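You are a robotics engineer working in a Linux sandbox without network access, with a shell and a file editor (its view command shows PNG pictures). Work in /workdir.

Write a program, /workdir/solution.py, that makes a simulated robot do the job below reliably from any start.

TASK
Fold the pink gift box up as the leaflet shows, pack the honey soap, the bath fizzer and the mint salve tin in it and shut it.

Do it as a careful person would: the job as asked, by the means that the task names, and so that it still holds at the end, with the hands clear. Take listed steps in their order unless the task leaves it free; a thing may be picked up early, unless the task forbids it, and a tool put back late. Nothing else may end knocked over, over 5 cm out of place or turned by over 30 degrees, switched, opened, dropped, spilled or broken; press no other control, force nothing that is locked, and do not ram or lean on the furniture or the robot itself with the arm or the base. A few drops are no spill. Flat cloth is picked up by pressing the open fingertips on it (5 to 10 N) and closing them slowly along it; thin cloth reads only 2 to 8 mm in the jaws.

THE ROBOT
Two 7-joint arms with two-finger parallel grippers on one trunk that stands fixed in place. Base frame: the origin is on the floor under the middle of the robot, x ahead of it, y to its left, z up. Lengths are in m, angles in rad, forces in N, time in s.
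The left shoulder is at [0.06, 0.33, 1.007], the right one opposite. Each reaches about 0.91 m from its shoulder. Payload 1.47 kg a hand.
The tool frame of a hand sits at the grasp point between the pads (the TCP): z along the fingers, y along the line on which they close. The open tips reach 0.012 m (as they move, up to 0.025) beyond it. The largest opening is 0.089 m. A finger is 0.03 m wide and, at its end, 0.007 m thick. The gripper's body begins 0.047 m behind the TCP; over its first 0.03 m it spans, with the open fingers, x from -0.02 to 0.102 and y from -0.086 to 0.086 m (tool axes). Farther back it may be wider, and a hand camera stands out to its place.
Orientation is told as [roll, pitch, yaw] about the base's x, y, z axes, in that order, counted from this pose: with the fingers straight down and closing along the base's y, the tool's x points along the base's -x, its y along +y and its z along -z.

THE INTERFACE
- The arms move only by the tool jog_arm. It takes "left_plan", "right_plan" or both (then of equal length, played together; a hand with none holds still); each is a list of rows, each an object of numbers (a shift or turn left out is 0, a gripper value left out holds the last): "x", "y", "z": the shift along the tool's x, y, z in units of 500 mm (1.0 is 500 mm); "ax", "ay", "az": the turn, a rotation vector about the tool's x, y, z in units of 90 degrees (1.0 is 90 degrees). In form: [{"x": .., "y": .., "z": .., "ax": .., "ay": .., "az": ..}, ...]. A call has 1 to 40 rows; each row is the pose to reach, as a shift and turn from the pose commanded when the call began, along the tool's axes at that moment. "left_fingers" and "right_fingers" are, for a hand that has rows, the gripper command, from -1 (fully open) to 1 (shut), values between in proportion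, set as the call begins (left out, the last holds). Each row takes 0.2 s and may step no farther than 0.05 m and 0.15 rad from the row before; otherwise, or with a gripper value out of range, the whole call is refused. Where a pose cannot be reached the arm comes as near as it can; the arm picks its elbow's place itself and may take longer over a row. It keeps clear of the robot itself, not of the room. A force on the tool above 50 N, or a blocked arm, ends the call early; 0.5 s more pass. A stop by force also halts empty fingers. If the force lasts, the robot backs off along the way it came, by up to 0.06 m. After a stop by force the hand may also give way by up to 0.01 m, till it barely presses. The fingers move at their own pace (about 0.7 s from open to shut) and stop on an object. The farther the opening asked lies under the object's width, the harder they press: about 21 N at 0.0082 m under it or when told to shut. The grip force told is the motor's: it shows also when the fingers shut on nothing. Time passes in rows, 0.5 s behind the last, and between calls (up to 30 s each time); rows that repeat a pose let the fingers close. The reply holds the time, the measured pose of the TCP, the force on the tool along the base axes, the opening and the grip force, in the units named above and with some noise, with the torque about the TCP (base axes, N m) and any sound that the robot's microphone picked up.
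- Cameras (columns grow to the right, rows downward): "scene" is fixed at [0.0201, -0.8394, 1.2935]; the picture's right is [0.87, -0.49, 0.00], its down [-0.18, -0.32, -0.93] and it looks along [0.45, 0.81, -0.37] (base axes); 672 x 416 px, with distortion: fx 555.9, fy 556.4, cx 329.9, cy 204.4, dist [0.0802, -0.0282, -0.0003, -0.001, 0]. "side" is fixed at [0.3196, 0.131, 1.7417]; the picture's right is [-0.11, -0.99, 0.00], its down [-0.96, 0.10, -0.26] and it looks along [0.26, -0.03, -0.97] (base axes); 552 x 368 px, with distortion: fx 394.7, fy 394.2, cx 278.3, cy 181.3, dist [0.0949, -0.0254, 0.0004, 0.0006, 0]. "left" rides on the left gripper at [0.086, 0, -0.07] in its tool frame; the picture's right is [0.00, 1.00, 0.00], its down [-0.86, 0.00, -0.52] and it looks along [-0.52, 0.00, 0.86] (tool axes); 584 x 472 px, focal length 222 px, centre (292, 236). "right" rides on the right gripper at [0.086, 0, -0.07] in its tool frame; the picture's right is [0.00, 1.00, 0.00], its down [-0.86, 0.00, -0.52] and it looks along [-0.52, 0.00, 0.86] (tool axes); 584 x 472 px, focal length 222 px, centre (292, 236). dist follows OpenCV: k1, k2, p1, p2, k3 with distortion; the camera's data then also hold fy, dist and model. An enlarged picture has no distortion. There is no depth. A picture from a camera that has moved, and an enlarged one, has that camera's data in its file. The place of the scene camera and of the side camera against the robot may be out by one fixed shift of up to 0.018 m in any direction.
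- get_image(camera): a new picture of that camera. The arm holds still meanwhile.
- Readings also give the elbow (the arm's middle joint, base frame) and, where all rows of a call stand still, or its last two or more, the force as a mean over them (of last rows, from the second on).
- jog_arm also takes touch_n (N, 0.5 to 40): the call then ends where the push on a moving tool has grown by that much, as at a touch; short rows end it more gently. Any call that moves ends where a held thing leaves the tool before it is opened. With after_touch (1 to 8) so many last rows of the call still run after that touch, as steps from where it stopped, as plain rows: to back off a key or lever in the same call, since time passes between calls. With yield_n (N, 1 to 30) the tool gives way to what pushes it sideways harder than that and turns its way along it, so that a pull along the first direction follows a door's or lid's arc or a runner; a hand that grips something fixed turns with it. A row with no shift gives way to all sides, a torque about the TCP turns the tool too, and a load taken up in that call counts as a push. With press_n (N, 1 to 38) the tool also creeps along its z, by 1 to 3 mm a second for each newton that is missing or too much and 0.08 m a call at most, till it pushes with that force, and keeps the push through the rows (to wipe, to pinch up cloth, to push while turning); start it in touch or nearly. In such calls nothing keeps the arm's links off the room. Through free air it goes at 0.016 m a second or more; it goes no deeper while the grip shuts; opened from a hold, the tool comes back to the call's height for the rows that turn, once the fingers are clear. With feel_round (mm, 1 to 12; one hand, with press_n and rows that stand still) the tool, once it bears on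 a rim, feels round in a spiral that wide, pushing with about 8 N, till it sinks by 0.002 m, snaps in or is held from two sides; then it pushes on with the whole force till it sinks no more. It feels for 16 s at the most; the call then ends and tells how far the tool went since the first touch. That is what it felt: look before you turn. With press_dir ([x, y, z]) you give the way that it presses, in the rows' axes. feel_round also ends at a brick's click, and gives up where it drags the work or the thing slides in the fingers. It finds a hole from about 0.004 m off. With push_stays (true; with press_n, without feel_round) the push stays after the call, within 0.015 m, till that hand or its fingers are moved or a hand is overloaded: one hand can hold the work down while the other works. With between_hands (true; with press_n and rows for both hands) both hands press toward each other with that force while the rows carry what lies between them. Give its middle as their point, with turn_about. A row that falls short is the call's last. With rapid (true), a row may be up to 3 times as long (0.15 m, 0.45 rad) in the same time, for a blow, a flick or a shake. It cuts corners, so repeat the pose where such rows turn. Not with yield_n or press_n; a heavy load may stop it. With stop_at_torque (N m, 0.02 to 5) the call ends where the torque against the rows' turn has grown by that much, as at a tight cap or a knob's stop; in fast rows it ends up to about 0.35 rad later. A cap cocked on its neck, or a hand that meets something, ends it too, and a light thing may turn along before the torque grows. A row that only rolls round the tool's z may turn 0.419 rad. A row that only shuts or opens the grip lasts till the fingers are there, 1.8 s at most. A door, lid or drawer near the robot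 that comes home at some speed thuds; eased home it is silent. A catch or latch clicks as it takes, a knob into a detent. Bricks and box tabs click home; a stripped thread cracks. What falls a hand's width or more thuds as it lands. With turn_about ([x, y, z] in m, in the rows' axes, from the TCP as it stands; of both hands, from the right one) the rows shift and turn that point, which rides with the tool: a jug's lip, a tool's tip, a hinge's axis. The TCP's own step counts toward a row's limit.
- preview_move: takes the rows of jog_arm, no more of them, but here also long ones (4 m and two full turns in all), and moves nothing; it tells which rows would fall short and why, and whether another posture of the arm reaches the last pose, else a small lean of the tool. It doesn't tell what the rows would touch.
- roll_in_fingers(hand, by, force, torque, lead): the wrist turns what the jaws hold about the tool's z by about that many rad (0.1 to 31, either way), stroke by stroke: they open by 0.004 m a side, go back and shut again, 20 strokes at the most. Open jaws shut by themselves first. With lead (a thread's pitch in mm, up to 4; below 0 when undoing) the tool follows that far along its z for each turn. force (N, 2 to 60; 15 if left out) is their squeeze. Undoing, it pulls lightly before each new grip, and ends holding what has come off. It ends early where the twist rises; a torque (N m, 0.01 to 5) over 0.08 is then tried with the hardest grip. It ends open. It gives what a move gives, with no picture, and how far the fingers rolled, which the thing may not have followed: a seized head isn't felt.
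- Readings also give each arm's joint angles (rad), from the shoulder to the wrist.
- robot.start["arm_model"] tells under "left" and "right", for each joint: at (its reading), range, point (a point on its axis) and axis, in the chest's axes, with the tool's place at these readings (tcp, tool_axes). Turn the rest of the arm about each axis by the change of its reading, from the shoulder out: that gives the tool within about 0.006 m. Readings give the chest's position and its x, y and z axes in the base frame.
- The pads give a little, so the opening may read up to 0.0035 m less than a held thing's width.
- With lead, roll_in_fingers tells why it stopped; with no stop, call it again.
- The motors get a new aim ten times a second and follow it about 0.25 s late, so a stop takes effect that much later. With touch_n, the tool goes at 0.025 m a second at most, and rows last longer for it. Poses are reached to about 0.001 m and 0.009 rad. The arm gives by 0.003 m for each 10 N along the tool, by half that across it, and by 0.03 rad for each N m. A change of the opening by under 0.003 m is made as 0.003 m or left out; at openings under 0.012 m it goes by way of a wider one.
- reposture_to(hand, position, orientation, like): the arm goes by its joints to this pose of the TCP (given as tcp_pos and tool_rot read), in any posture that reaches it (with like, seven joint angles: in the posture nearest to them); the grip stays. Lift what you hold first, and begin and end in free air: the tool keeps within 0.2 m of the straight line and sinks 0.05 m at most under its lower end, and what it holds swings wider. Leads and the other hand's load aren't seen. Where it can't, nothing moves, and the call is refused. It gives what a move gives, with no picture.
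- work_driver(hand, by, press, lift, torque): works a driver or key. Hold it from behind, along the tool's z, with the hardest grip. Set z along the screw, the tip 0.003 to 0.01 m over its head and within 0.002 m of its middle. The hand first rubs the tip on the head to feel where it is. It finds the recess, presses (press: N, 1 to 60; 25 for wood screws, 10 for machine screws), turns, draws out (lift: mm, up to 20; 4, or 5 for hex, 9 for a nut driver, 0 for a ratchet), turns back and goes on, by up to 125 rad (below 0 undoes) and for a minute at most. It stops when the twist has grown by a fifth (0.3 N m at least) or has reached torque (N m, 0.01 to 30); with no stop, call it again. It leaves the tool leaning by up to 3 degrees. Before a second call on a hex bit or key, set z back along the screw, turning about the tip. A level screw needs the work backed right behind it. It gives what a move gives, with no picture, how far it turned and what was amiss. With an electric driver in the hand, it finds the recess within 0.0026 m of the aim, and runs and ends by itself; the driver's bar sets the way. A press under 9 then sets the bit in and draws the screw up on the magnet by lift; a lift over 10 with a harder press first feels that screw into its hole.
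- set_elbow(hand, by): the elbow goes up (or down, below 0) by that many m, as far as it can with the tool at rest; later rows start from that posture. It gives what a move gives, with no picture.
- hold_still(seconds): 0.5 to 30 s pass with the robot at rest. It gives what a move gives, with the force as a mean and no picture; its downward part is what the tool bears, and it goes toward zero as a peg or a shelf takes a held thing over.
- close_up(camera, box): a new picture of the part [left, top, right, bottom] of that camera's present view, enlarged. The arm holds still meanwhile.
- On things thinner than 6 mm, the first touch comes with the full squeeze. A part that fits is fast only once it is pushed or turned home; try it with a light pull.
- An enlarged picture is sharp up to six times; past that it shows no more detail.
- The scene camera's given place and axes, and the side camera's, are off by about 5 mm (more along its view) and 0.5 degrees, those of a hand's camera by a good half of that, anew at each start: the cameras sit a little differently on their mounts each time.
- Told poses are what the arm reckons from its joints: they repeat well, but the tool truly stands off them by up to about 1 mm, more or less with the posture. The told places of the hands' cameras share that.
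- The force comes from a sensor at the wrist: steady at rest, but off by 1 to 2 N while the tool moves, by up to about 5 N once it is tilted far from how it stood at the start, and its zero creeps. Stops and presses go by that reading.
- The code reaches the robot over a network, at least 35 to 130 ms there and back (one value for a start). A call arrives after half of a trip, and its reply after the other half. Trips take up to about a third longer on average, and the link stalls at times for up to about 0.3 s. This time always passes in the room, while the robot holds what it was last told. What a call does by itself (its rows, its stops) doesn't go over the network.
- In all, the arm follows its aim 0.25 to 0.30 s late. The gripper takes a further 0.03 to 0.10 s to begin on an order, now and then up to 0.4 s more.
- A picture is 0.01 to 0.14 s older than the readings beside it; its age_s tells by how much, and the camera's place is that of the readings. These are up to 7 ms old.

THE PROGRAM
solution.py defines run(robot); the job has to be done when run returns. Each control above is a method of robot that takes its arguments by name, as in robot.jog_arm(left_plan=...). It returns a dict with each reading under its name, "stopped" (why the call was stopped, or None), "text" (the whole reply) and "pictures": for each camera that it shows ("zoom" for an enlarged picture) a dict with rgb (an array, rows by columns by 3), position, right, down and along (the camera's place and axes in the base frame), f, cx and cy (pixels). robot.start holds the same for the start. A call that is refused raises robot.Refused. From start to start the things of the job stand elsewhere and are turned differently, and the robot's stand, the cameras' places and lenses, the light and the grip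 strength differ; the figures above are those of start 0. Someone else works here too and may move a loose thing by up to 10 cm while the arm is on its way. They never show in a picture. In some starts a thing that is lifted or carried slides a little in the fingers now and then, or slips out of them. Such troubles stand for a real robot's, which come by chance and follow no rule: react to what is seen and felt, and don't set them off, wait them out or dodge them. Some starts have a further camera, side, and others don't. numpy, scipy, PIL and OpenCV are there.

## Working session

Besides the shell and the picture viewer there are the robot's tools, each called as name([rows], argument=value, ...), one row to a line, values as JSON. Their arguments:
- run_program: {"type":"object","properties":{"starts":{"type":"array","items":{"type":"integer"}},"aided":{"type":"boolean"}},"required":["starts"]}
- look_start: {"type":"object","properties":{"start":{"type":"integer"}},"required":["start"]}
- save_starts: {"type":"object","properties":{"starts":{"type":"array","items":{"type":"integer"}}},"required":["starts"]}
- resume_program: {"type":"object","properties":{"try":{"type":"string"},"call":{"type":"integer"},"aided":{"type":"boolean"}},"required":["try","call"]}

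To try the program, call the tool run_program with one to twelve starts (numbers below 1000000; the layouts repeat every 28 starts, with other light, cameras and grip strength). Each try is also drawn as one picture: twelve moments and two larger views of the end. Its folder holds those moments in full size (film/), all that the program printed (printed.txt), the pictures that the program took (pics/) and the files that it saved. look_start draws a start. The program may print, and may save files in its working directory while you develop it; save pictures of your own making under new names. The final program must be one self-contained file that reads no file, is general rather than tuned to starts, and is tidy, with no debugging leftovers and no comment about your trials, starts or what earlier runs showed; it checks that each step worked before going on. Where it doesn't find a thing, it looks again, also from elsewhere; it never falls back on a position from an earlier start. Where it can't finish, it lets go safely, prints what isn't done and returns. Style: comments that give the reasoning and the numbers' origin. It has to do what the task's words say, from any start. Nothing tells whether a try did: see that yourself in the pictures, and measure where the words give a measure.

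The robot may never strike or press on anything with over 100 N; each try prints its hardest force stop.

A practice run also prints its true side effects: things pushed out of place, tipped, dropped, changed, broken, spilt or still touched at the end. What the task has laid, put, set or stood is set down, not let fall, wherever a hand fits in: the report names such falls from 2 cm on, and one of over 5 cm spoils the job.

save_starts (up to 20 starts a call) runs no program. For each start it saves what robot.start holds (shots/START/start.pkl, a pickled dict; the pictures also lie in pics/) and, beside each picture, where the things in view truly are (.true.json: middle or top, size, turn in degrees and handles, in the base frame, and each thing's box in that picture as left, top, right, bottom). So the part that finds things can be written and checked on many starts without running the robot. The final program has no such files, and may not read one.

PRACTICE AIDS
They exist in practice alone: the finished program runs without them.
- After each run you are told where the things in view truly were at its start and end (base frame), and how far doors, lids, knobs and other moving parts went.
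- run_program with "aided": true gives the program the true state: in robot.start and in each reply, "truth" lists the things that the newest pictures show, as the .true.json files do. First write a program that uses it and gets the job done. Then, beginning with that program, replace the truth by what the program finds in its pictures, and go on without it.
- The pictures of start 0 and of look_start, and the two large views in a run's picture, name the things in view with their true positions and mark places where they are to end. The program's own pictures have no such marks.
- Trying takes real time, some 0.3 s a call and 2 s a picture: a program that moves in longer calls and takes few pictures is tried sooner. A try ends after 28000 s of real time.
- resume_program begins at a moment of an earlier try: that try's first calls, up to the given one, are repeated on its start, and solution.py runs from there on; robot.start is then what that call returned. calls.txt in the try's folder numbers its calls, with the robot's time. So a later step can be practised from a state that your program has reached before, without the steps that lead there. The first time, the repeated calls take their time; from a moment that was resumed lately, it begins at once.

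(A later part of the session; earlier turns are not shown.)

resume_program(try="061_start1125", call=228, aided=true)

```text
start 1125: the program ran to its end; ended at 542 s after 40 calls; force stops 0; side effects: gift box is still touched; picture: runs/064_start1125/film.png
truly, at the start (base frame, m): pink gift box middle [0.58, 0.18, 0.741], turned -21.0 degrees; honey soap middle [0.601, -0.079, 0.75], turned 67.0 degrees; pink gift box inside top [0.581, 0.181, 0.743], turned -21.0 degrees; bath fizzer middle [0.53, -0.171, 0.75], turned -113.0 degrees; mint salve tin middle [0.699, -0.148, 0.749], turned 121.0 degrees; pink gift box left front ear middle [0.438, 0.118, 0.741], turned to -0.0 degrees (shut 90.0, open 0.0); pink gift box left side middle [0.476, 0.219, 0.741], turned to 0.0 degrees (shut 90.0, open 0.0); pink gift box front wall middle [0.543, 0.08, 0.741], turned to -0.0 degrees (shut 90.0, open 0.0); pink gift box wall top middle [0.533, 0.054, 0.741], turned to -0.0 degrees (shut 90.0, open 0.0); pink gift box inner wall middle [0.523, 0.028, 0.741], turned to 0.0 degrees (shut 90.0, open 0.0); pink gift box left back ear middle [0.513, 0.318, 0.741], turned to 0.0 degrees (shut 90.0, open 0.0); pink gift box back wall middle [0.617, 0.279, 0.741], turned to -0.0 degrees (shut 90.0, open 0.0); pink gift box right front ear middle [0.646, 0.04, 0.741], turned to -0.0 degrees (shut 90.0, open 0.0); pink gift box right side middle [0.684, 0.141, 0.741], turned to 0.0 degrees (shut 90.0, open 0.0); pink gift box left lid wing middle [0.559, 0.412, 0.741], turned to 0.0 degrees (shut 90.0, open 0.0); pink gift box right back ear middle [0.721, 0.24, 0.741], turned to 0.0 degrees (shut 90.0, open 0.0)
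truly, at the end (base frame, m): pink gift box middle [0.518, 0.107, 0.741], turned -1.0 degrees; honey soap middle [0.625, -0.237, 0.75], turned 45.0 degrees; pink gift box inside top [0.518, 0.108, 0.743], turned -1.0 degrees; bath fizzer middle [0.53, -0.171, 0.75], turned -113.0 degrees; mint salve tin middle [0.699, -0.148, 0.749], turned 121.0 degrees; pink gift box back wall middle [0.521, 0.213, 0.742], turned to 0.0 degrees (shut 90.0, open 0.0); pink gift box wall top middle [0.516, 0.028, 0.791], turned to 86.6 degrees (shut 90.0, open 0.0); pink gift box left side middle [0.432, 0.109, 0.766], turned to 89.8 degrees (shut 90.0, open 0.0); pink gift box right side middle [0.605, 0.105, 0.766], turned to 89.9 degrees (shut 90.0, open 0.0); pink gift box inner wall middle [0.517, 0.032, 0.767], turned to 92.5 degrees (shut 90.0, open 0.0); pink gift box front wall middle [0.516, 0.025, 0.766], turned to 89.4 degrees (shut 90.0, open 0.0); pink gift box left back ear middle [0.43, 0.214, 0.766], turned to -9.9 degrees (shut 90.0, open 0.0); pink gift box right back ear middle [0.613, 0.21, 0.766], turned to -11.6 degrees (shut 90.0, open 0.0); pink gift box left front ear middle [0.459, 0.03, 0.766], turned to 89.6 degrees (shut 90.0, open 0.0); pink gift box right front ear middle [0.574, 0.027, 0.766], turned to 89.6 degrees (shut 90.0, open 0.0); pink gift box lid middle [0.523, 0.314, 0.742], turned to -0.0 degrees (shut 90.0, open 0.0)
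truly, parts that move: pink gift box left front ear turns from 90 (shut) to 0 (open) degrees: -0 at the start, -0 to 116.9 on the way, 89.6 at the end; pink gift box left side turns from 90 (shut) to 0 (open) degrees: 0 at the start, 0 to 90 on the way, 89.8 at the end; pink gift box front wall turns from 90 (shut) to 0 (open) degrees: -0 at the start, -0 to 91.6 on the way, 89.4 at the end; pink gift box wall top turns from 90 (shut) to 0 (open) degrees: -0 at the start, -0 to 97.2 on the way, 86.6 at the end; pink gift box inner wall turns from 90 (shut) to 0 (open) degrees: 0 at the start, 0 to 109.2 on the way, 92.5 at the end; pink gift box left back ear turns from 90 (shut) to 0 (open) degrees: 0 at the start, -9.9 to 0 on the way, -9.9 at the end; pink gift box back wall turns from 90 (shut) to 0 (open) degrees: -0 at the start, -0 to -0 on the way, 0 at the end; pink gift box right front ear turns from 90 (shut) to 0 (open) degrees: -0 at the start, -0 to 117.4 on the way, 89.6 at the end
```

```bash
cd /workdir && cut -c1-110 $(ls -d runs/* | tail -1)/log.txt | grep -v ALARM
```

```text
own-true [-2.1 -4.2 -0.1] -0.09954617148916411 RS=88 LS=87 RFE=87 LFE=87 RBE=-12 LBE=-10 FW=24 WT=13 IW=23 box
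3 up r -0,-79,60 F1,-0,1 w0.0 RFE=90 LFE=89 FW=88 WT=15 IW=24 
4 rim 50 4 0 r 1,-76,59 F-3,-5,10 w0.0 FW=91 WT=22 
5 rim 45 9 -1 r 1,-74,58 F-5,-10,16 w0.0 RFE=108 LFE=108 WT=29 
6 rim 40 14 -3 r 1,-73,57 F-5,-13,22 w0.0 RS=87 RFE=117 LFE=117 FW=92 WT=40 
7 rim 30 15 -5 r 1,-71,55 F-2,-9,22 w0.0 WT=64 
8 rim 20 18 -6 r 1,-70,54 F-3,-10,27 w0.0 WT=70 IW=20 
9 rim 12 19 -7 r 2,-70,54 F-1,-9,28 w0.0 RFE=116 WT=72 IW=18 
10 rim 12 19 -7 r 2,-70,54 F-1,-9,28 w0.0  
11 held r 2,-70,54 F-1,-8,28 w0.0  box=518,109,741,-1,0 
12 free r 0,-171,110 F0,0,1 w0.0 RFE=87 LFE=87 FW=53 WT=41 IW=24 box=518,108,741,-1,0 
15 rolled r 0,-93,74 F0,1,1 w36.9 FW=55 IW=26 
16 rolled r 1,-77,66 F0,0,2 w30.8 FW=70 WT=47 IW=28 
17 rolled r 0,-73,62 F1,-1,4 w27.4 RFE=88 LFE=88 FW=80 WT=45 
18 rolled r 1,-69,58 F1,-1,6 w28.1 FW=84 WT=53 IW=30 
19 rolled r 1,-67,54 F0,0,7 w28.1 FW=85 WT=63 IW=34 
20 rolled r 1,-66,51 F1,0,9 w28.5 WT=72 IW=37 
22 rolled r 0,-59,52 F1,0,4 w34.6 RFE=94 LFE=94 FW=91 WT=64 IW=36 
23 rolled r 0,-39,47 F1,1,3 w47.5 IW=38 
24 rolled r 1,-39,33 F0,1,3 w44.8 WT=74 IW=46 
25 rolled r 0,-47,21 F0,2,3 w37.2 RS=89 LS=89 RFE=90 LFE=90 FW=88 WT=92 IW=48 
26 rolled r 0,-52,17 F-0,2,4 w31.5 WT=96 IW=52 
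27 rolled r 1,-57,13 F0,3,4 w24.7 IW=61 
32 squeezed r 0,-73,13 F1,8,4 w9.5 FW=90 WT=71 IW=109 box=518,107,741,-1,0 
33 clicks 2 r 1,-73,10 F-11,-1,30 w9.5 WT=82 IW=99 
39 clicks 2 r 1,-76,52 F-5,-2,17 w0.0 WT=87 IW=93 
```

```bash
cd /workdir && ls dev dev/src && wc -l dev/src/* && cat dev/e15.py && cat dev/rs.py
```

```text
dev:
astdiff.py
bak
blank.png
e1.py
e10.py
e11.py
e12.py
e13.py
e14.py
e15.py
e2.py
e3.py
e4.py
e5.py
e6.py
e7.py
e8.py
e9.py
exp.py
final.py
finds.pkl
geo.py
grip.png
inj_a.py
inj_b.py
kin.py
leaf.png
lib0.py
m2.py
mk.sh
mont.py
o1.py
o10.py
o11.py
o12.py
o13.py
o14.py
o15.py
o16.py
o17.py
o18.py
o19.py
o2.py
o20.py
o21.py
o3.py
o4.py
o5.py
o6.py
o7.py
o8.py
o9.py
off.py
offv.py
ov.py
ov2.py
pf.py
rs.py
run_final.py
scenes0.png
scenes1.png
shares.pkl
sides.png
src
sum.py
survey.py
t.png
vis.py

dev/src:
a_geom.py
b_motion.py
c_blank.py
d_sight.py
dev_start0.py
dev_util.py
e_room.py
f_job.py
   210 dev/src/a_geom.py
   219 dev/src/b_motion.py
   126 dev/src/c_blank.py
   324 dev/src/d_sight.py
     1 dev/src/dev_start0.py
    79 dev/src/dev_util.py
    43 dev/src/e_room.py
  1069 dev/src/f_job.py
  2071 total
OFF=(0,0,0)
#RESUME
def run(robot):
    J=Job(robot); rig=J.rig; h=J.right
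    rig.call('get_image',camera='scene'); t=true_frame(rig)
    p,rot=h.pose; yaw=np.degrees(np.arctan2(rot[1,0],rot[0,0])); tip=h.where(fingertip(rot,-Y,40))
    own=Frame(tip-turn(Z,yaw)@vec(0,-190.6,110),yaw)
    print('own-true',own.origin-t.origin,yaw-t.yaw,angs(rig))
    J.box=Frame(own.origin+vec(0,2,0)+OFF,yaw); J.angles=dict(CURLED)
    try: J.break_rim(h); t2=true_frame(rig); J.box=Frame(J.box.origin+t2.origin-t.origin,J.box.yaw+t2.yaw-t.yaw); J.roll_over(h)
    except Exception: print('Traceback',traceback.format_exc()[-500:])
    open('log.txt','w').write('\n'.join(LOG)+'\n')
# usage: rs.py exp.py [run step [last]]  -> builds solution.py (resuming at that step's saved state) and prints the call number
import sys,glob,base64,zlib,pickle
src=''.join(open(f).read() for f in sorted(glob.glob('/workdir/dev/src/[a-z]_*.py'))+sorted(glob.glob('/workdir/dev/src/dev_*.py')))
e=open(sys.argv[1]).read(); a=sys.argv[2:]
if a and a[0]!='-':
    d=(glob.glob(f'/workdir/runs/{a[0]}') or sorted(glob.glob(f'/workdir/runs/{a[0]}*')))[-1]; b=open(f'{d}/job_{a[1]}.pkl','rb').read()
    e=e.replace('#RESUME',f"FIRST,LAST,BLOB={a[1]!r},{(a[2] if len(a)>2 else None)!r},{base64.b64encode(zlib.compress(b))!r}"); print(d.split('/')[-1],'call',pickle.loads(b)[2])
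elif a: e=e.replace('#RESUME',f"LAST={a[1]!r}")
open('/workdir/solution.py','w').write(src+e); compile(src+e,'s','exec')
```

```bash
cd /workdir && cat dev/src/f_job.py | head -520
```

```text
# ---------------------------------------------------------------------------------------------------------------------
# Knowing where things are
# ---------------------------------------------------------------------------------------------------------------------

class Bench:
    """What is known of the box, the goods and the table, and the looks that keep it up to date.

    box is the box's frame and angles are those of its creases. locked holds the creases that are done with, and
    unsure those being worked on, which may be far from their last known angle if the work is broken off.
    """

    def __init__(self, robot):
        self.rig = Rig(robot)
        self.left, self.right = self.rig.hands
        self.goods, self.table = the_goods(), None
        # This is only the middle of the search: ahead of the robot, at the height of a usual table.
        self.box, self.angles = Frame((600, 150, 740), 0), {}
        self.locked, self.unsure = set(), ()
        self.least_share = LIKELY

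    @property
    def level(self):
        return self.box.origin[2]

    @property
    def station(self):
        """Where both arms reach round the box, with its front wall toward the right hand and its lid to the left."""
        return Frame((515, 100, self.level), 0)

    @property
    def twist_place(self):
        """Twisting the near side lays the hand over, away from the robot. 50 mm farther left, that is within reach."""
        return Frame((515, 150, self.level), 0)

    @property
    def last_place(self):
        """At the station the box may overhang the table. It is packed and left where all of its base is borne."""
        return Frame((max(515, self.table.edge + 90), 100, self.level), 0)

    def box_is_at(self, place, degrees=5):
        return np.linalg.norm(self.box.origin - place.origin) < 20 and abs(self.box.yaw - place.yaw) < degrees

    def withdraw(self, *hands):
        """Hands wait high up on their own side, out of the other's way and out of its camera's view."""
        for hand in hands:
            home = vec(430, 40 + 390 * hand.side, self.level + 260), upright(0)
            if np.linalg.norm(hand.aim[0] - home[0]) > 1:
                hand.travel(home, height=self.level + 200)

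    def work_on(self, *creases):
        self.unsure = creases
        self.angles = {name: 0 for crease in creases for name in likely_shapes(crease)[0]} | self.angles

    def fit(self, view, box):
        """Fit the box to a view. Creases that are being worked on may be 8 degrees off; the others only creep by 2.

        Their other likely shapes are fitted too. A panel seen edge-on against pink shows nothing either way, so
        such a shape wins only if it explains more of the picture, not by just missing less.
        """
        shapes = [shape for crease in self.unsure for shape in likely_shapes(crease)]
        unsure = {name for shape in shapes for name in shape}
        loose = {name: 8 if name in unsure else 2 for name in self.angles if name not in self.locked}
        best = Fit([view], box, self.angles, loose)
        for shape in shapes:
            fit = Fit([view], box, self.angles | {name: best.angles[name] for name in unsure} | shape, loose)
            if fit.score > best.score + 6 and fit.matched > best.matched + 3:
                best = fit
        return best

    def adopt(self, fit):
        """The yaw is counted from -100, so a box that lies the wrong way round is turned the way the wrists allow."""
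        self.box, self.angles = Frame(fit.box.origin, (fit.box.yaw + 100) % 360 - 100), fit.angles

    def locate(self, hand):
        """Look at the box from where the hand stands. A shift by over 20 mm is more than a Fit can be trusted with."""
        view = hand.look()
        fit = self.fit(view, self.box)
        seen(self, hand, fit)  # DEV
        check(fit.share > self.least_share and np.linalg.norm(fit.box.origin - self.box.origin) < 20,
              'the box is not where it was')
        self.adopt(fit)
        return view

    def over_box(self, hand, heading=0, height=180):
        """Bring a camera over the box, or, where that lies well beyond the station, as near to it as is easy."""
        point = self.box.origin + height * Z
        inward = hand.chain.points[0] - point
        point += inward * (1, 1, 0) * min(self.station.origin[0] + 60 - point[0], 0) / inward[0]
        hand.travel(hand.drawn_in((point, upright(heading))), height=self.level + 180)

    def find_box(self):
        """Look for the box from above, and from two other sides if need be; note where the goods are as well.

        The search covers the 100 mm by which someone may move it, and what a slip may add to that.
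        """
        self.withdraw(self.right)
        for heading, spread in ((0, 45), (-85, 180), (85, 180)):
            self.over_box(self.left, heading, 260)
            view = self.left.look()
            fit = self.fit(view, self.box)
            if fit.share < SURE:
                shapes = [{}] + [shape for crease in self.unsure[:1] for shape in likely_shapes(crease)]
                yaws = self.box.yaw + np.arange(-spread, spread + 1, 5)
                found = [Fit([view], search_box([view], self.angles | shape, self.box, yaws, 160), self.angles | shape)
                         for shape in shapes]
                fit = max(fit, self.fit(view, max(found, key=lambda f: f.score).box), key=lambda f: f.score)
            seen(self, self.left, fit)  # DEV
            if fit.share > LIKELY:
                self.adopt(fit)
                for good in self.goods:
                    good.frame = good.find([view], self.level) or good.frame
                return
        raise Trouble('the box is not to be seen')

    def hunt(self, good):
        """Look for a missing good from five places, which between them show all that the right hand can reach."""
        self.withdraw(self.left)
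        for x, y, heading in ((520, -150, 0), (520, 60, 0), (620, -250, 90), (620, -100, -85), (480, -350, 180)):
            self.right.travel((vec(x, y, self.level + 300), upright(heading)), height=self.level + 250)
            frame = good.find([self.right.look()], self.level)
            if frame:
                return frame
        raise Trouble(f'the {good.name} is not to be seen')

    def look_round(self):
        """Both cameras look left and right from high up; then from farther out and nearer in, till the blank shows.

        Its outline has some 400 samples; half as many, from all views together, leave no doubt about it.
        """
        views = []
        for ahead in (520, 590, 440):
            for heading in (85, -90):
                for hand in self.rig.hands:
                    hand.travel((vec(ahead, 65 + 235 * hand.side, 1100), upright(hand.side * heading)))
                views += [hand.look() for hand in self.rig.hands]
            fit = Fit(views, search_box(views, {}, self.box, range(0, 360, 5), 400), {}, height=30)
            seen(self, self.left, fit)  # DEV
            if fit.matched > 200:
                self.adopt(Fit(views, fit.box, {}, mounts=self.rig.hands, height=30))
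                return views
        raise Trouble('the flat box is not to be seen')

    def on_base(self):
        """The open fingertips on the middle of the flat base."""
        return placed(self.box.point((0, 0, 2 * MID)), upright(0), (0, 0, tip_reach(OPEN)))

    def feel_table(self):
        """Pictures can't tell the table's height from a camera's offset along its view; a touch on the blank can."""
        hand = self.left
        self.find_box()
        hand.follow(raised(self.on_base(), 120), raised(self.on_base(), 30), opening=OPEN)
        check(hand.touch(-55 * Z), 'the table is not to be felt')
        hand.press(4, rows=4)
        level = hand.where((0, 0, tip_reach(hand.width)))[2] - 2 * MID
        hand.let_up(120)
        return level

    def survey(self):
        """Find the blank, the table's height, the goods and the free part of the table."""
        for hand in self.rig.hands:
            hand.mount = np.zeros(6)
        views = self.look_round()
        box = self.box
        fit = Fit(views, Frame((*box.origin[:2], self.feel_table()), box.yaw), {}, mounts=self.rig.hands)
        seen(self, self.left, fit)  # DEV
        check(fit.share > LIKELY, 'the pictures do not agree with the height of the table')
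        self.adopt(fit)
        for good in self.goods:
            good.frame = good.find(views, self.level) or self.hunt(good)
        self.table = Table(views, self.box, self.goods)
        print('level', self.level, 'edge', self.table.edge, [h.mount for h in self.rig.hands])  # DEV
        self.find_box()

    def calibrate(self):
        """The flat blank is a target of known size. Three close views of it tell how each camera sits on its hand."""
        for hand in self.rig.hands:
            views = []
            for heading in (-85, 0, 85):
                self.over_box(hand, heading * hand.side)
                views.append(hand.look())
            before = hand.mount
            fit = Fit(views, self.box, {}, mounts=[hand])
            seen(self, hand, fit)  # DEV
            print('mount', hand.mount)  # DEV
            if fit.share < SURE:
                hand.mount = before
                raise Trouble('the box is not where it was')
            self.adopt(fit)
            self.withdraw(hand)


# ---------------------------------------------------------------------------------------------------------------------
# Handling the goods and the card
# ---------------------------------------------------------------------------------------------------------------------

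class Handling(Bench):
    """The moves that the steps have in common.

    carried is the good in the right hand, and to_work a layer of the table's map: the distance from the room that
    the folding needs. Where card is handled, side is the sign of the box's x, and end that of its y.
    """

    def __init__(self, robot):
        super().__init__(robot)
        self.carried = self.to_work = None

    def grasp(self, good, heading, lean, frame=None):
        """Across the good's width, with the tips 7 mm above the table; a leaning hand counts from its lower corner."""
        return placed((frame or good.frame).origin + 7 * Z, upright(heading) @ turn(Y, lean),
                      (-min(lean / 3, 10), 0, tip_reach(good.size[1])))

    def choose_grasp(self, good):
        """The heading, lean and opening to take a good with.

        Best is an upright, fully open hand with 15 mm of room round it and its wrist in mid range (heading 30).
        It leans only to reach far out or to keep clear of something.
        """
        others = [np.vstack([np.linspace(a, b, 8) for a, b in zip(s, np.roll(s, 2, axis=0))])
                  for s in [g.solid(g.frame)[0] for g in self.goods if g is not good]]
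        near = np.vstack([edges(self.box, self.angles)[0], *others])
        near = near[near[:, 2] > self.level + 8]
        options = []
        for heading in range(0, 360, 15) if good.round else good.frame.yaw + vec(0, 180):
            for lean in (0, 15, 30, 45):
                pose = self.grasp(good, heading, lean)
                if not (self.right.in_reach(pose) and self.right.in_reach(backed(pose, 100))):
                    continue
                for opening in (OPEN, good.size[1] + 16):
                    room = min(gap_to_hand(near, pose, opening),
                               self.table.read(self.table.to_obstacle, hand_points(pose, opening, 30)).min() + 15)
                    cost = lean + 5 * max(15 - room, 0) + (OPEN - opening) / 4
                    options.append((cost + abs(self.right.attitude(pose[1])[3] - 30) / 30, heading, lean, opening))
        for _, heading, lean, opening in sorted(options):
            if self.right.can_take(self.grasp(good, heading, lean)):
                return heading, lean, opening
        raise Trouble(f'the {good.name} is out of reach')

    def pick(self, good):
        """Grip a good, after a last look from 100 mm away. If it has moved meanwhile, the grasp is chosen anew."""
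        hand = self.right
        self.withdraw(self.left)
        for _ in range(6):
            heading, lean, opening = self.choose_grasp(good)
            hover = backed(self.grasp(good, heading, lean), 100)
            hand.travel(hover, height=self.level + 130)
            hand.grip(OPEN)
            expected, good.frame = good.frame, good.find([hand.look()], self.level) or self.hunt(good)
            goodseen(self, good, heading, lean)  # DEV
            turned = (good.frame.yaw - expected.yaw + 90) % 180 - 90 if not good.round else 0
            hunted = hand.aim[0][2] > hover[0][2] + 5
            if np.linalg.norm(good.frame.origin - expected.origin) > 15 or abs(turned) > 15 or hunted:
                continue
            good.hold = heading + turned, lean
            pose = self.grasp(good, *good.hold)
            hand.follow(backed(pose, 60), opening=opening, rest=1)
            if hand.follow(pose, step=5, touch_n=8, may_stop=True):
                hand.grip(0)
                rep(self, hand, 'grasp')  # DEV
                if abs(hand.width - good.size[1]) < 6:  # the pads give by up to 3.5 mm
                    hand.loaded, self.carried = True, good
                    return
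                hand.grip(opening)
            hand.follow(backed(hand.aim, 100))
        raise Trouble(f'the {good.name} cannot be picked up')

    def set_down(self, frame):
        """Carry the good that is held to a frame, and let go only once it stands there.

        It is carried low: 8 mm over the other goods (20 mm high), and 13 mm over card only where that is in the way.
        """
        hand, good = self.right, self.carried

        def over(point, height):
            return self.grasp(good, frame.yaw, good.hold[1], Frame((*point[:2], height), 0))

        card, way = edges(self.box, self.angles)[0], np.linspace(hand.aim[0], frame.origin, 40)
        near = np.linalg.norm(card[:, :2] - way[:, None, :2], axis=2) < good.radius + 35
        low = self.level + 28
        heights = np.maximum((near * card[:, 2]).max(axis=1) + 13, low)
        free = np.argmax(np.r_[heights > low, True])
        if free:
            hand.follow((vec(*hand.aim[0][:2], over(way[0], low)[0][2]), hand.aim[1]), step=12)
            hand.sweep(over(way[free - 1], low), step=25)
        if free < len(way):
            above = over(frame.origin, heights.max())
            hand.follow((vec(*hand.aim[0][:2], above[0][2]), hand.aim[1]), step=20)
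            hand.sweep(above, step=25)
        rep(self, hand, 'above')  # DEV
        pose = over(frame.origin, frame.origin[2])
        hand.follow(raised(pose, 16), step=5, touch_n=6)
        hand.touch(-22 * Z, 2.5)
        rep(self, hand, 'down')  # DEV
        check(abs(hand.width - good.size[1]) < 8, f'the {good.name} slipped out of the fingers')
        hand.loaded, self.carried, good.frame = False, None, frame
        hand.grip(good.size[1] + 10)  # no wider, or the fingers would push its neighbours
        hand.follow(backed(hand.aim, 30), backed(hand.aim, 100), step=15)

    def put_aside(self):
        """Set the good that is held on the nearest free spot.

        That has 30 mm of room round it for the fingers, and lies 410 to 670 mm from the shoulder, where an upright
        hand can take the good up again.
        """
        table, good = self.table, self.carried
        room = np.minimum(self.to_work, table.to_rim - 10)
        for other in self.goods:
            if other is not good:
                room = np.minimum(room, table.distances(table.painted(other.solid(other.frame))) - 15)
        reach = np.linalg.norm(table.grid[..., :2] - self.right.chain.points[0][:2], axis=2)
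        cost = (np.linalg.norm(table.grid - good.frame.origin, axis=2) + 30 * np.maximum(good.radius + 30 - room, 0)
                + 30 * np.maximum(abs(reach - 540) - 130, 0))
        spot = table.grid[np.unravel_index(cost.argmin(), cost.shape)]
        self.set_down(Frame((*spot[:2], self.level), 45))

    def clear_way(self, frames, margin):
        """Move goods from where the blank will pass, and from where the right hand will work on the front wall."""
        table = self.table
        frames = frames + between(self.station, self.last_place)
        front = self.station.point([(x, y, 0) for x in (-45, 45) for y in (-225, 0)])
        self.to_work = table.distances(table.painted([front, *[s for f in frames for s in slabs(f, {})]]))
        in_the_way = [good for good in self.goods if table.read(self.to_work, good.solid(good.frame)[0]).min() < margin]
        for good in in_the_way:
            self.pick(good)
            self.put_aside()
        if in_the_way:
            self.find_box()

    def holding(self, end, offset, box=None):
        """An open hand 10 mm above the box, offset toward one end.

        It leans 33 degrees that way, which keeps its body clear of the other hand. On a box that lies askew it is
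        turned up to 25 degrees toward the robot's own y, to stay within the arm's reach.
        """
        box = box or self.box
        askew = (box.yaw + 90) % 180 - 90
        leaning = tool(vec(0, -end * sind(33), -cosd(33)), end * Y)
        rot = turn(Z, np.clip(np.clip(askew, -15, 25) - askew, -25, 25)) @ leaning
        return box.pose((0, end * offset, 13), rot, (0, 0, tip_reach(OPEN)))

    def hold_base(self, hand, end, newtons, offset=40, brace=(0, 0, 0)):
        """Hold the box down. Two tips wide apart keep it from turning as well.

        A leaning hand that presses also pulls sideways, which would use up the card's friction on the table. It is
        shifted (1.8 N for each mm) till only brace is left, a force against the other hand's coming push.
        """
        spot = self.holding(end, offset)
        hand.travel(raised(spot, 130), height=self.level + 150)
        hand.follow(raised(spot, 80), raised(spot, 55), opening=OPEN)
        hand.approach(spot)
        hand.press(newtons)
        for _ in range(4):
            sideways = hand.force * vec(1, 1, 0) + self.box.rot @ brace
            if np.linalg.norm(sideways) < 2.5:
                break
            hand.press(newtons, rows=3, shift=sideways / 1.8)
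        rep(self, hand, 'hold')  # DEV

    def leave_base(self, hand, end):
        """Out the way that the hand leans, since the other one may be right above it."""
        hand.let_up(15)
        p, rot = hand.aim
        hand.follow(*[(p + self.box.rot @ vec(0, end * y, z), rot) for y, z in ((60, 90), (140, 140))])

    def clamp(self, hand, what):
        """Shut the fingers on card. One layer reads about 3 mm, the double front wall about 10."""
        hand.grip(0)
        rep(self, hand, 'pinch')  # DEV
        check(1.5 < hand.width < 12, f'the fingers missed the {what}')
        hand.loaded = True

    def take(self, hand, grip, opening, what, then=()):
        """Pinch a standing panel. grip is a function, since a last look from 70 mm away corrects its pose."""
        hand.travel(backed(grip(), 70), [grip(), *then], height=self.level + 100)
        hand.grip(opening)
        self.locate(hand)
        hand.follow(backed(grip(), 70), backed(grip(), 40), step=15)
        hand.approach(grip())
        self.clamp(hand, what)

    def crease(self, hand, grip, start, angle, seconds):
        """Twist a pinched panel to an angle, let the crease yield, and ease it back to where it will rest."""
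        hand.follow(*[grip(a) for a in np.linspace(start, angle, 24)[1:]])
        self.rig.wait(seconds)
        rep(self, hand, 'twisted')  # DEV
        check(hand.width > 1.5, 'the card slipped out of the fingers')
        hand.follow(*[grip(a) for a in np.linspace(angle, at_rest(angle), 10)[1:]])

    def let_go(self, hand, away=75):
        hand.loaded = False
        hand.grip(24)
        hand.follow(backed(hand.aim, away))
        rep(self, hand, 'free')  # DEV

    def carry(self, hand, grip, goal):
        """Slide the box over the table by a pinched wall; grip gives the hand's pose for each frame on the way."""
        hand.follow(*[grip(frame) for frame in between(self.box, goal)[1:]], step=15)
        self.box = goal
        rep(self, hand, 'carried')  # DEV

    def side_grip(self, side, end, angle, box=None):
        """The tips stay 32 mm from the crease, so that they clear the base when the side is bent far over."""
        return pinch(box or self.box, {SIDE[side]: angle}, SIDE[side], (side * (HALF_X + 32), end * 20),
                     -side * X, end * Y)

    def take_side(self, hand, side, end):
        """Below 76 degrees the left wrist would pass its stretched posture. Wider fingers gather a lower side."""
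        angle = np.clip(self.angles[SIDE[side]] + 12, 76, 88)
        self.take(hand, lambda: self.side_grip(side, end, angle), 46 if angle > 76 else 62, 'side')
        hand.follow(self.side_grip(side, end, 88), step=8)

    def carry_by_side(self, hand, end, goal):
        self.carry(hand, lambda frame: self.side_grip(-1, end, 88, frame), goal)

    def take_first_side(self, goal):
        """Pinch the side that was raised first, with a hand that can carry it all the way to the goal."""
        for hand, end in ((self.left, 1), (self.left, -1), (self.right, -1), (self.right, 1)):
            if all(hand.can_take(self.side_grip(-1, end, 88, frame)) for frame in between(self.box, goal)[::6]):
                self.withdraw(*[other for other in self.rig.hands if other is not hand])
                self.take_side(hand, -1, end)
                return hand, end
        raise Trouble('the box is out of reach')

    def front_grip(self, box=None):
        """The finished front wall, 10 mm thick, pinched from above."""
        return (box or self.box).pose((0, -EAR_Y, 20), tool(-Z, X), (0, 0, tip_reach(10)))

    def carry_by_front(self, goal):
        if not self.right.loaded:
            self.withdraw(self.left)
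            self.take(self.right, self.front_grip, 30, 'front wall')
        self.carry(self.right, lambda frame: raised(self.front_grip(frame), 0.5), goal)

    def fetch(self, goal):
        """Bring the box to a place, unless it is there. While it has flat panels, goods may be in their way."""
        if 'front' not in self.locked:
            self.clear_way(between(self.box, goal), 3)
        if self.box_is_at(goal):
            return
        if 'front' in self.locked:
            hand = self.right
            self.carry_by_front(goal)
        else:
            hand, end = self.take_first_side(goal)
            self.carry_by_side(hand, end, goal)
        self.let_go(hand, 90)
        self.locate(hand)
        self.withdraw(hand)

    def edge_lift(self, hand, crease, hinge, out, length, rise, ease, camera):
        """Lift a flat panel's edge by one fingertip's friction, till it stays high enough to get a finger under it.

        The panel runs from hinge along out for length. Its edge is lifted by rise, about 45 degrees, where friction
        gives out; the tip then draws back to ease from the hinge and ends on the table beside the edge. The result is
        a function that gives the hand's pose for the tip's distance from the hinge and its height.
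        """
        newtons = 13  # with less the tip slips; with more the blank slides under the holding hand
        rot = tool(-out * sind(5) - Z * cosd(5), camera)  # this lean keeps the other tip off the card
        tip = fingertip(rot, out, 40)

        def at(reach, height):
            return self.box.pose(hinge + reach * out + height * Z, rot, tip)

        def push():
            return (hand.force - zero) @ self.box.rot @ out

        def height():
            return self.box.local(hand.where(tip))[2]

        for _ in range(4):
            hand.follow(at(length + 6, 90), opening=40, rest=1)
            self.locate(hand)
            if self.angles.get(crease, 0) > 11:  # the edge is 10 mm up already
                break
            self.work_on(crease)
            hand.follow(at(length + 6, 30))
            hand.approach(at(length + 6, 7))
            hand.follow(rest=3)
            zero = hand.force
            hand.touch(-11 * Z)
            # The tip stays pressed on the table, or it would ride over the edge. The arm gives 1 mm for about 1.8 N.
            reach, level = length - newtons / 2, height() - 0.5
            for _ in range(4):
                hand.follow(at(reach, level), step=3, rest=2)
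                if push() > newtons - 1:
                    break
                reach -= (newtons - push()) / 1.8
            rep(self, hand, 'in', tip)  # DEV
            # Along the edge's arc, keeping up the push. The card resists speed: over 2 degrees a row, the tip slips.
            while push() > 0.3 * newtons and height() < rise:
                level += 3.3
                slope = np.tan(np.arcsin((height() + MID) / length))
                reach -= 3.3 * slope + np.clip((newtons - push()) / 2.5, -1.5, 1.5)
                hand.follow(at(reach, level), step=1.2, rest=1)
            if push() > 0.3 * newtons:
                rep(self, hand, 'lifted', tip)  # DEV
                self.rig.wait(3)
                hand.follow(at(ease, rise + 0.3), step=4)
                break
            rep(self, hand, 'SLIPPED', tip)  # DEV
            hand.follow(at(length + 6, height() + 3), step=4)
        else:
            raise Trouble('a panel does not lift off the table')
        hand.follow(at(length + 6, 0.6 * rise), at(length + 6, 2), step=4)
        rep(self, hand, 'set')  # DEV
        return at

    def release(self, hand):
        """A press is ended before the fingers open, or the hand would slide down the card and strike the table."""
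        hand.loaded = False
        with suppress(Trouble):
            hand.let_up(3)
        hand.follow(opening=min(hand.width + 22, OPEN), rest=3, may_stop=True)
        hand.follow(backed(hand.aim, 80), step=15, may_stop=True)

    def free_hands(self):
        """From any state: put a good that is still held back where it came from, let go of the card and withdraw."""
        good = self.carried
        if good and abs(self.right.width - good.size[1]) < 8:
```

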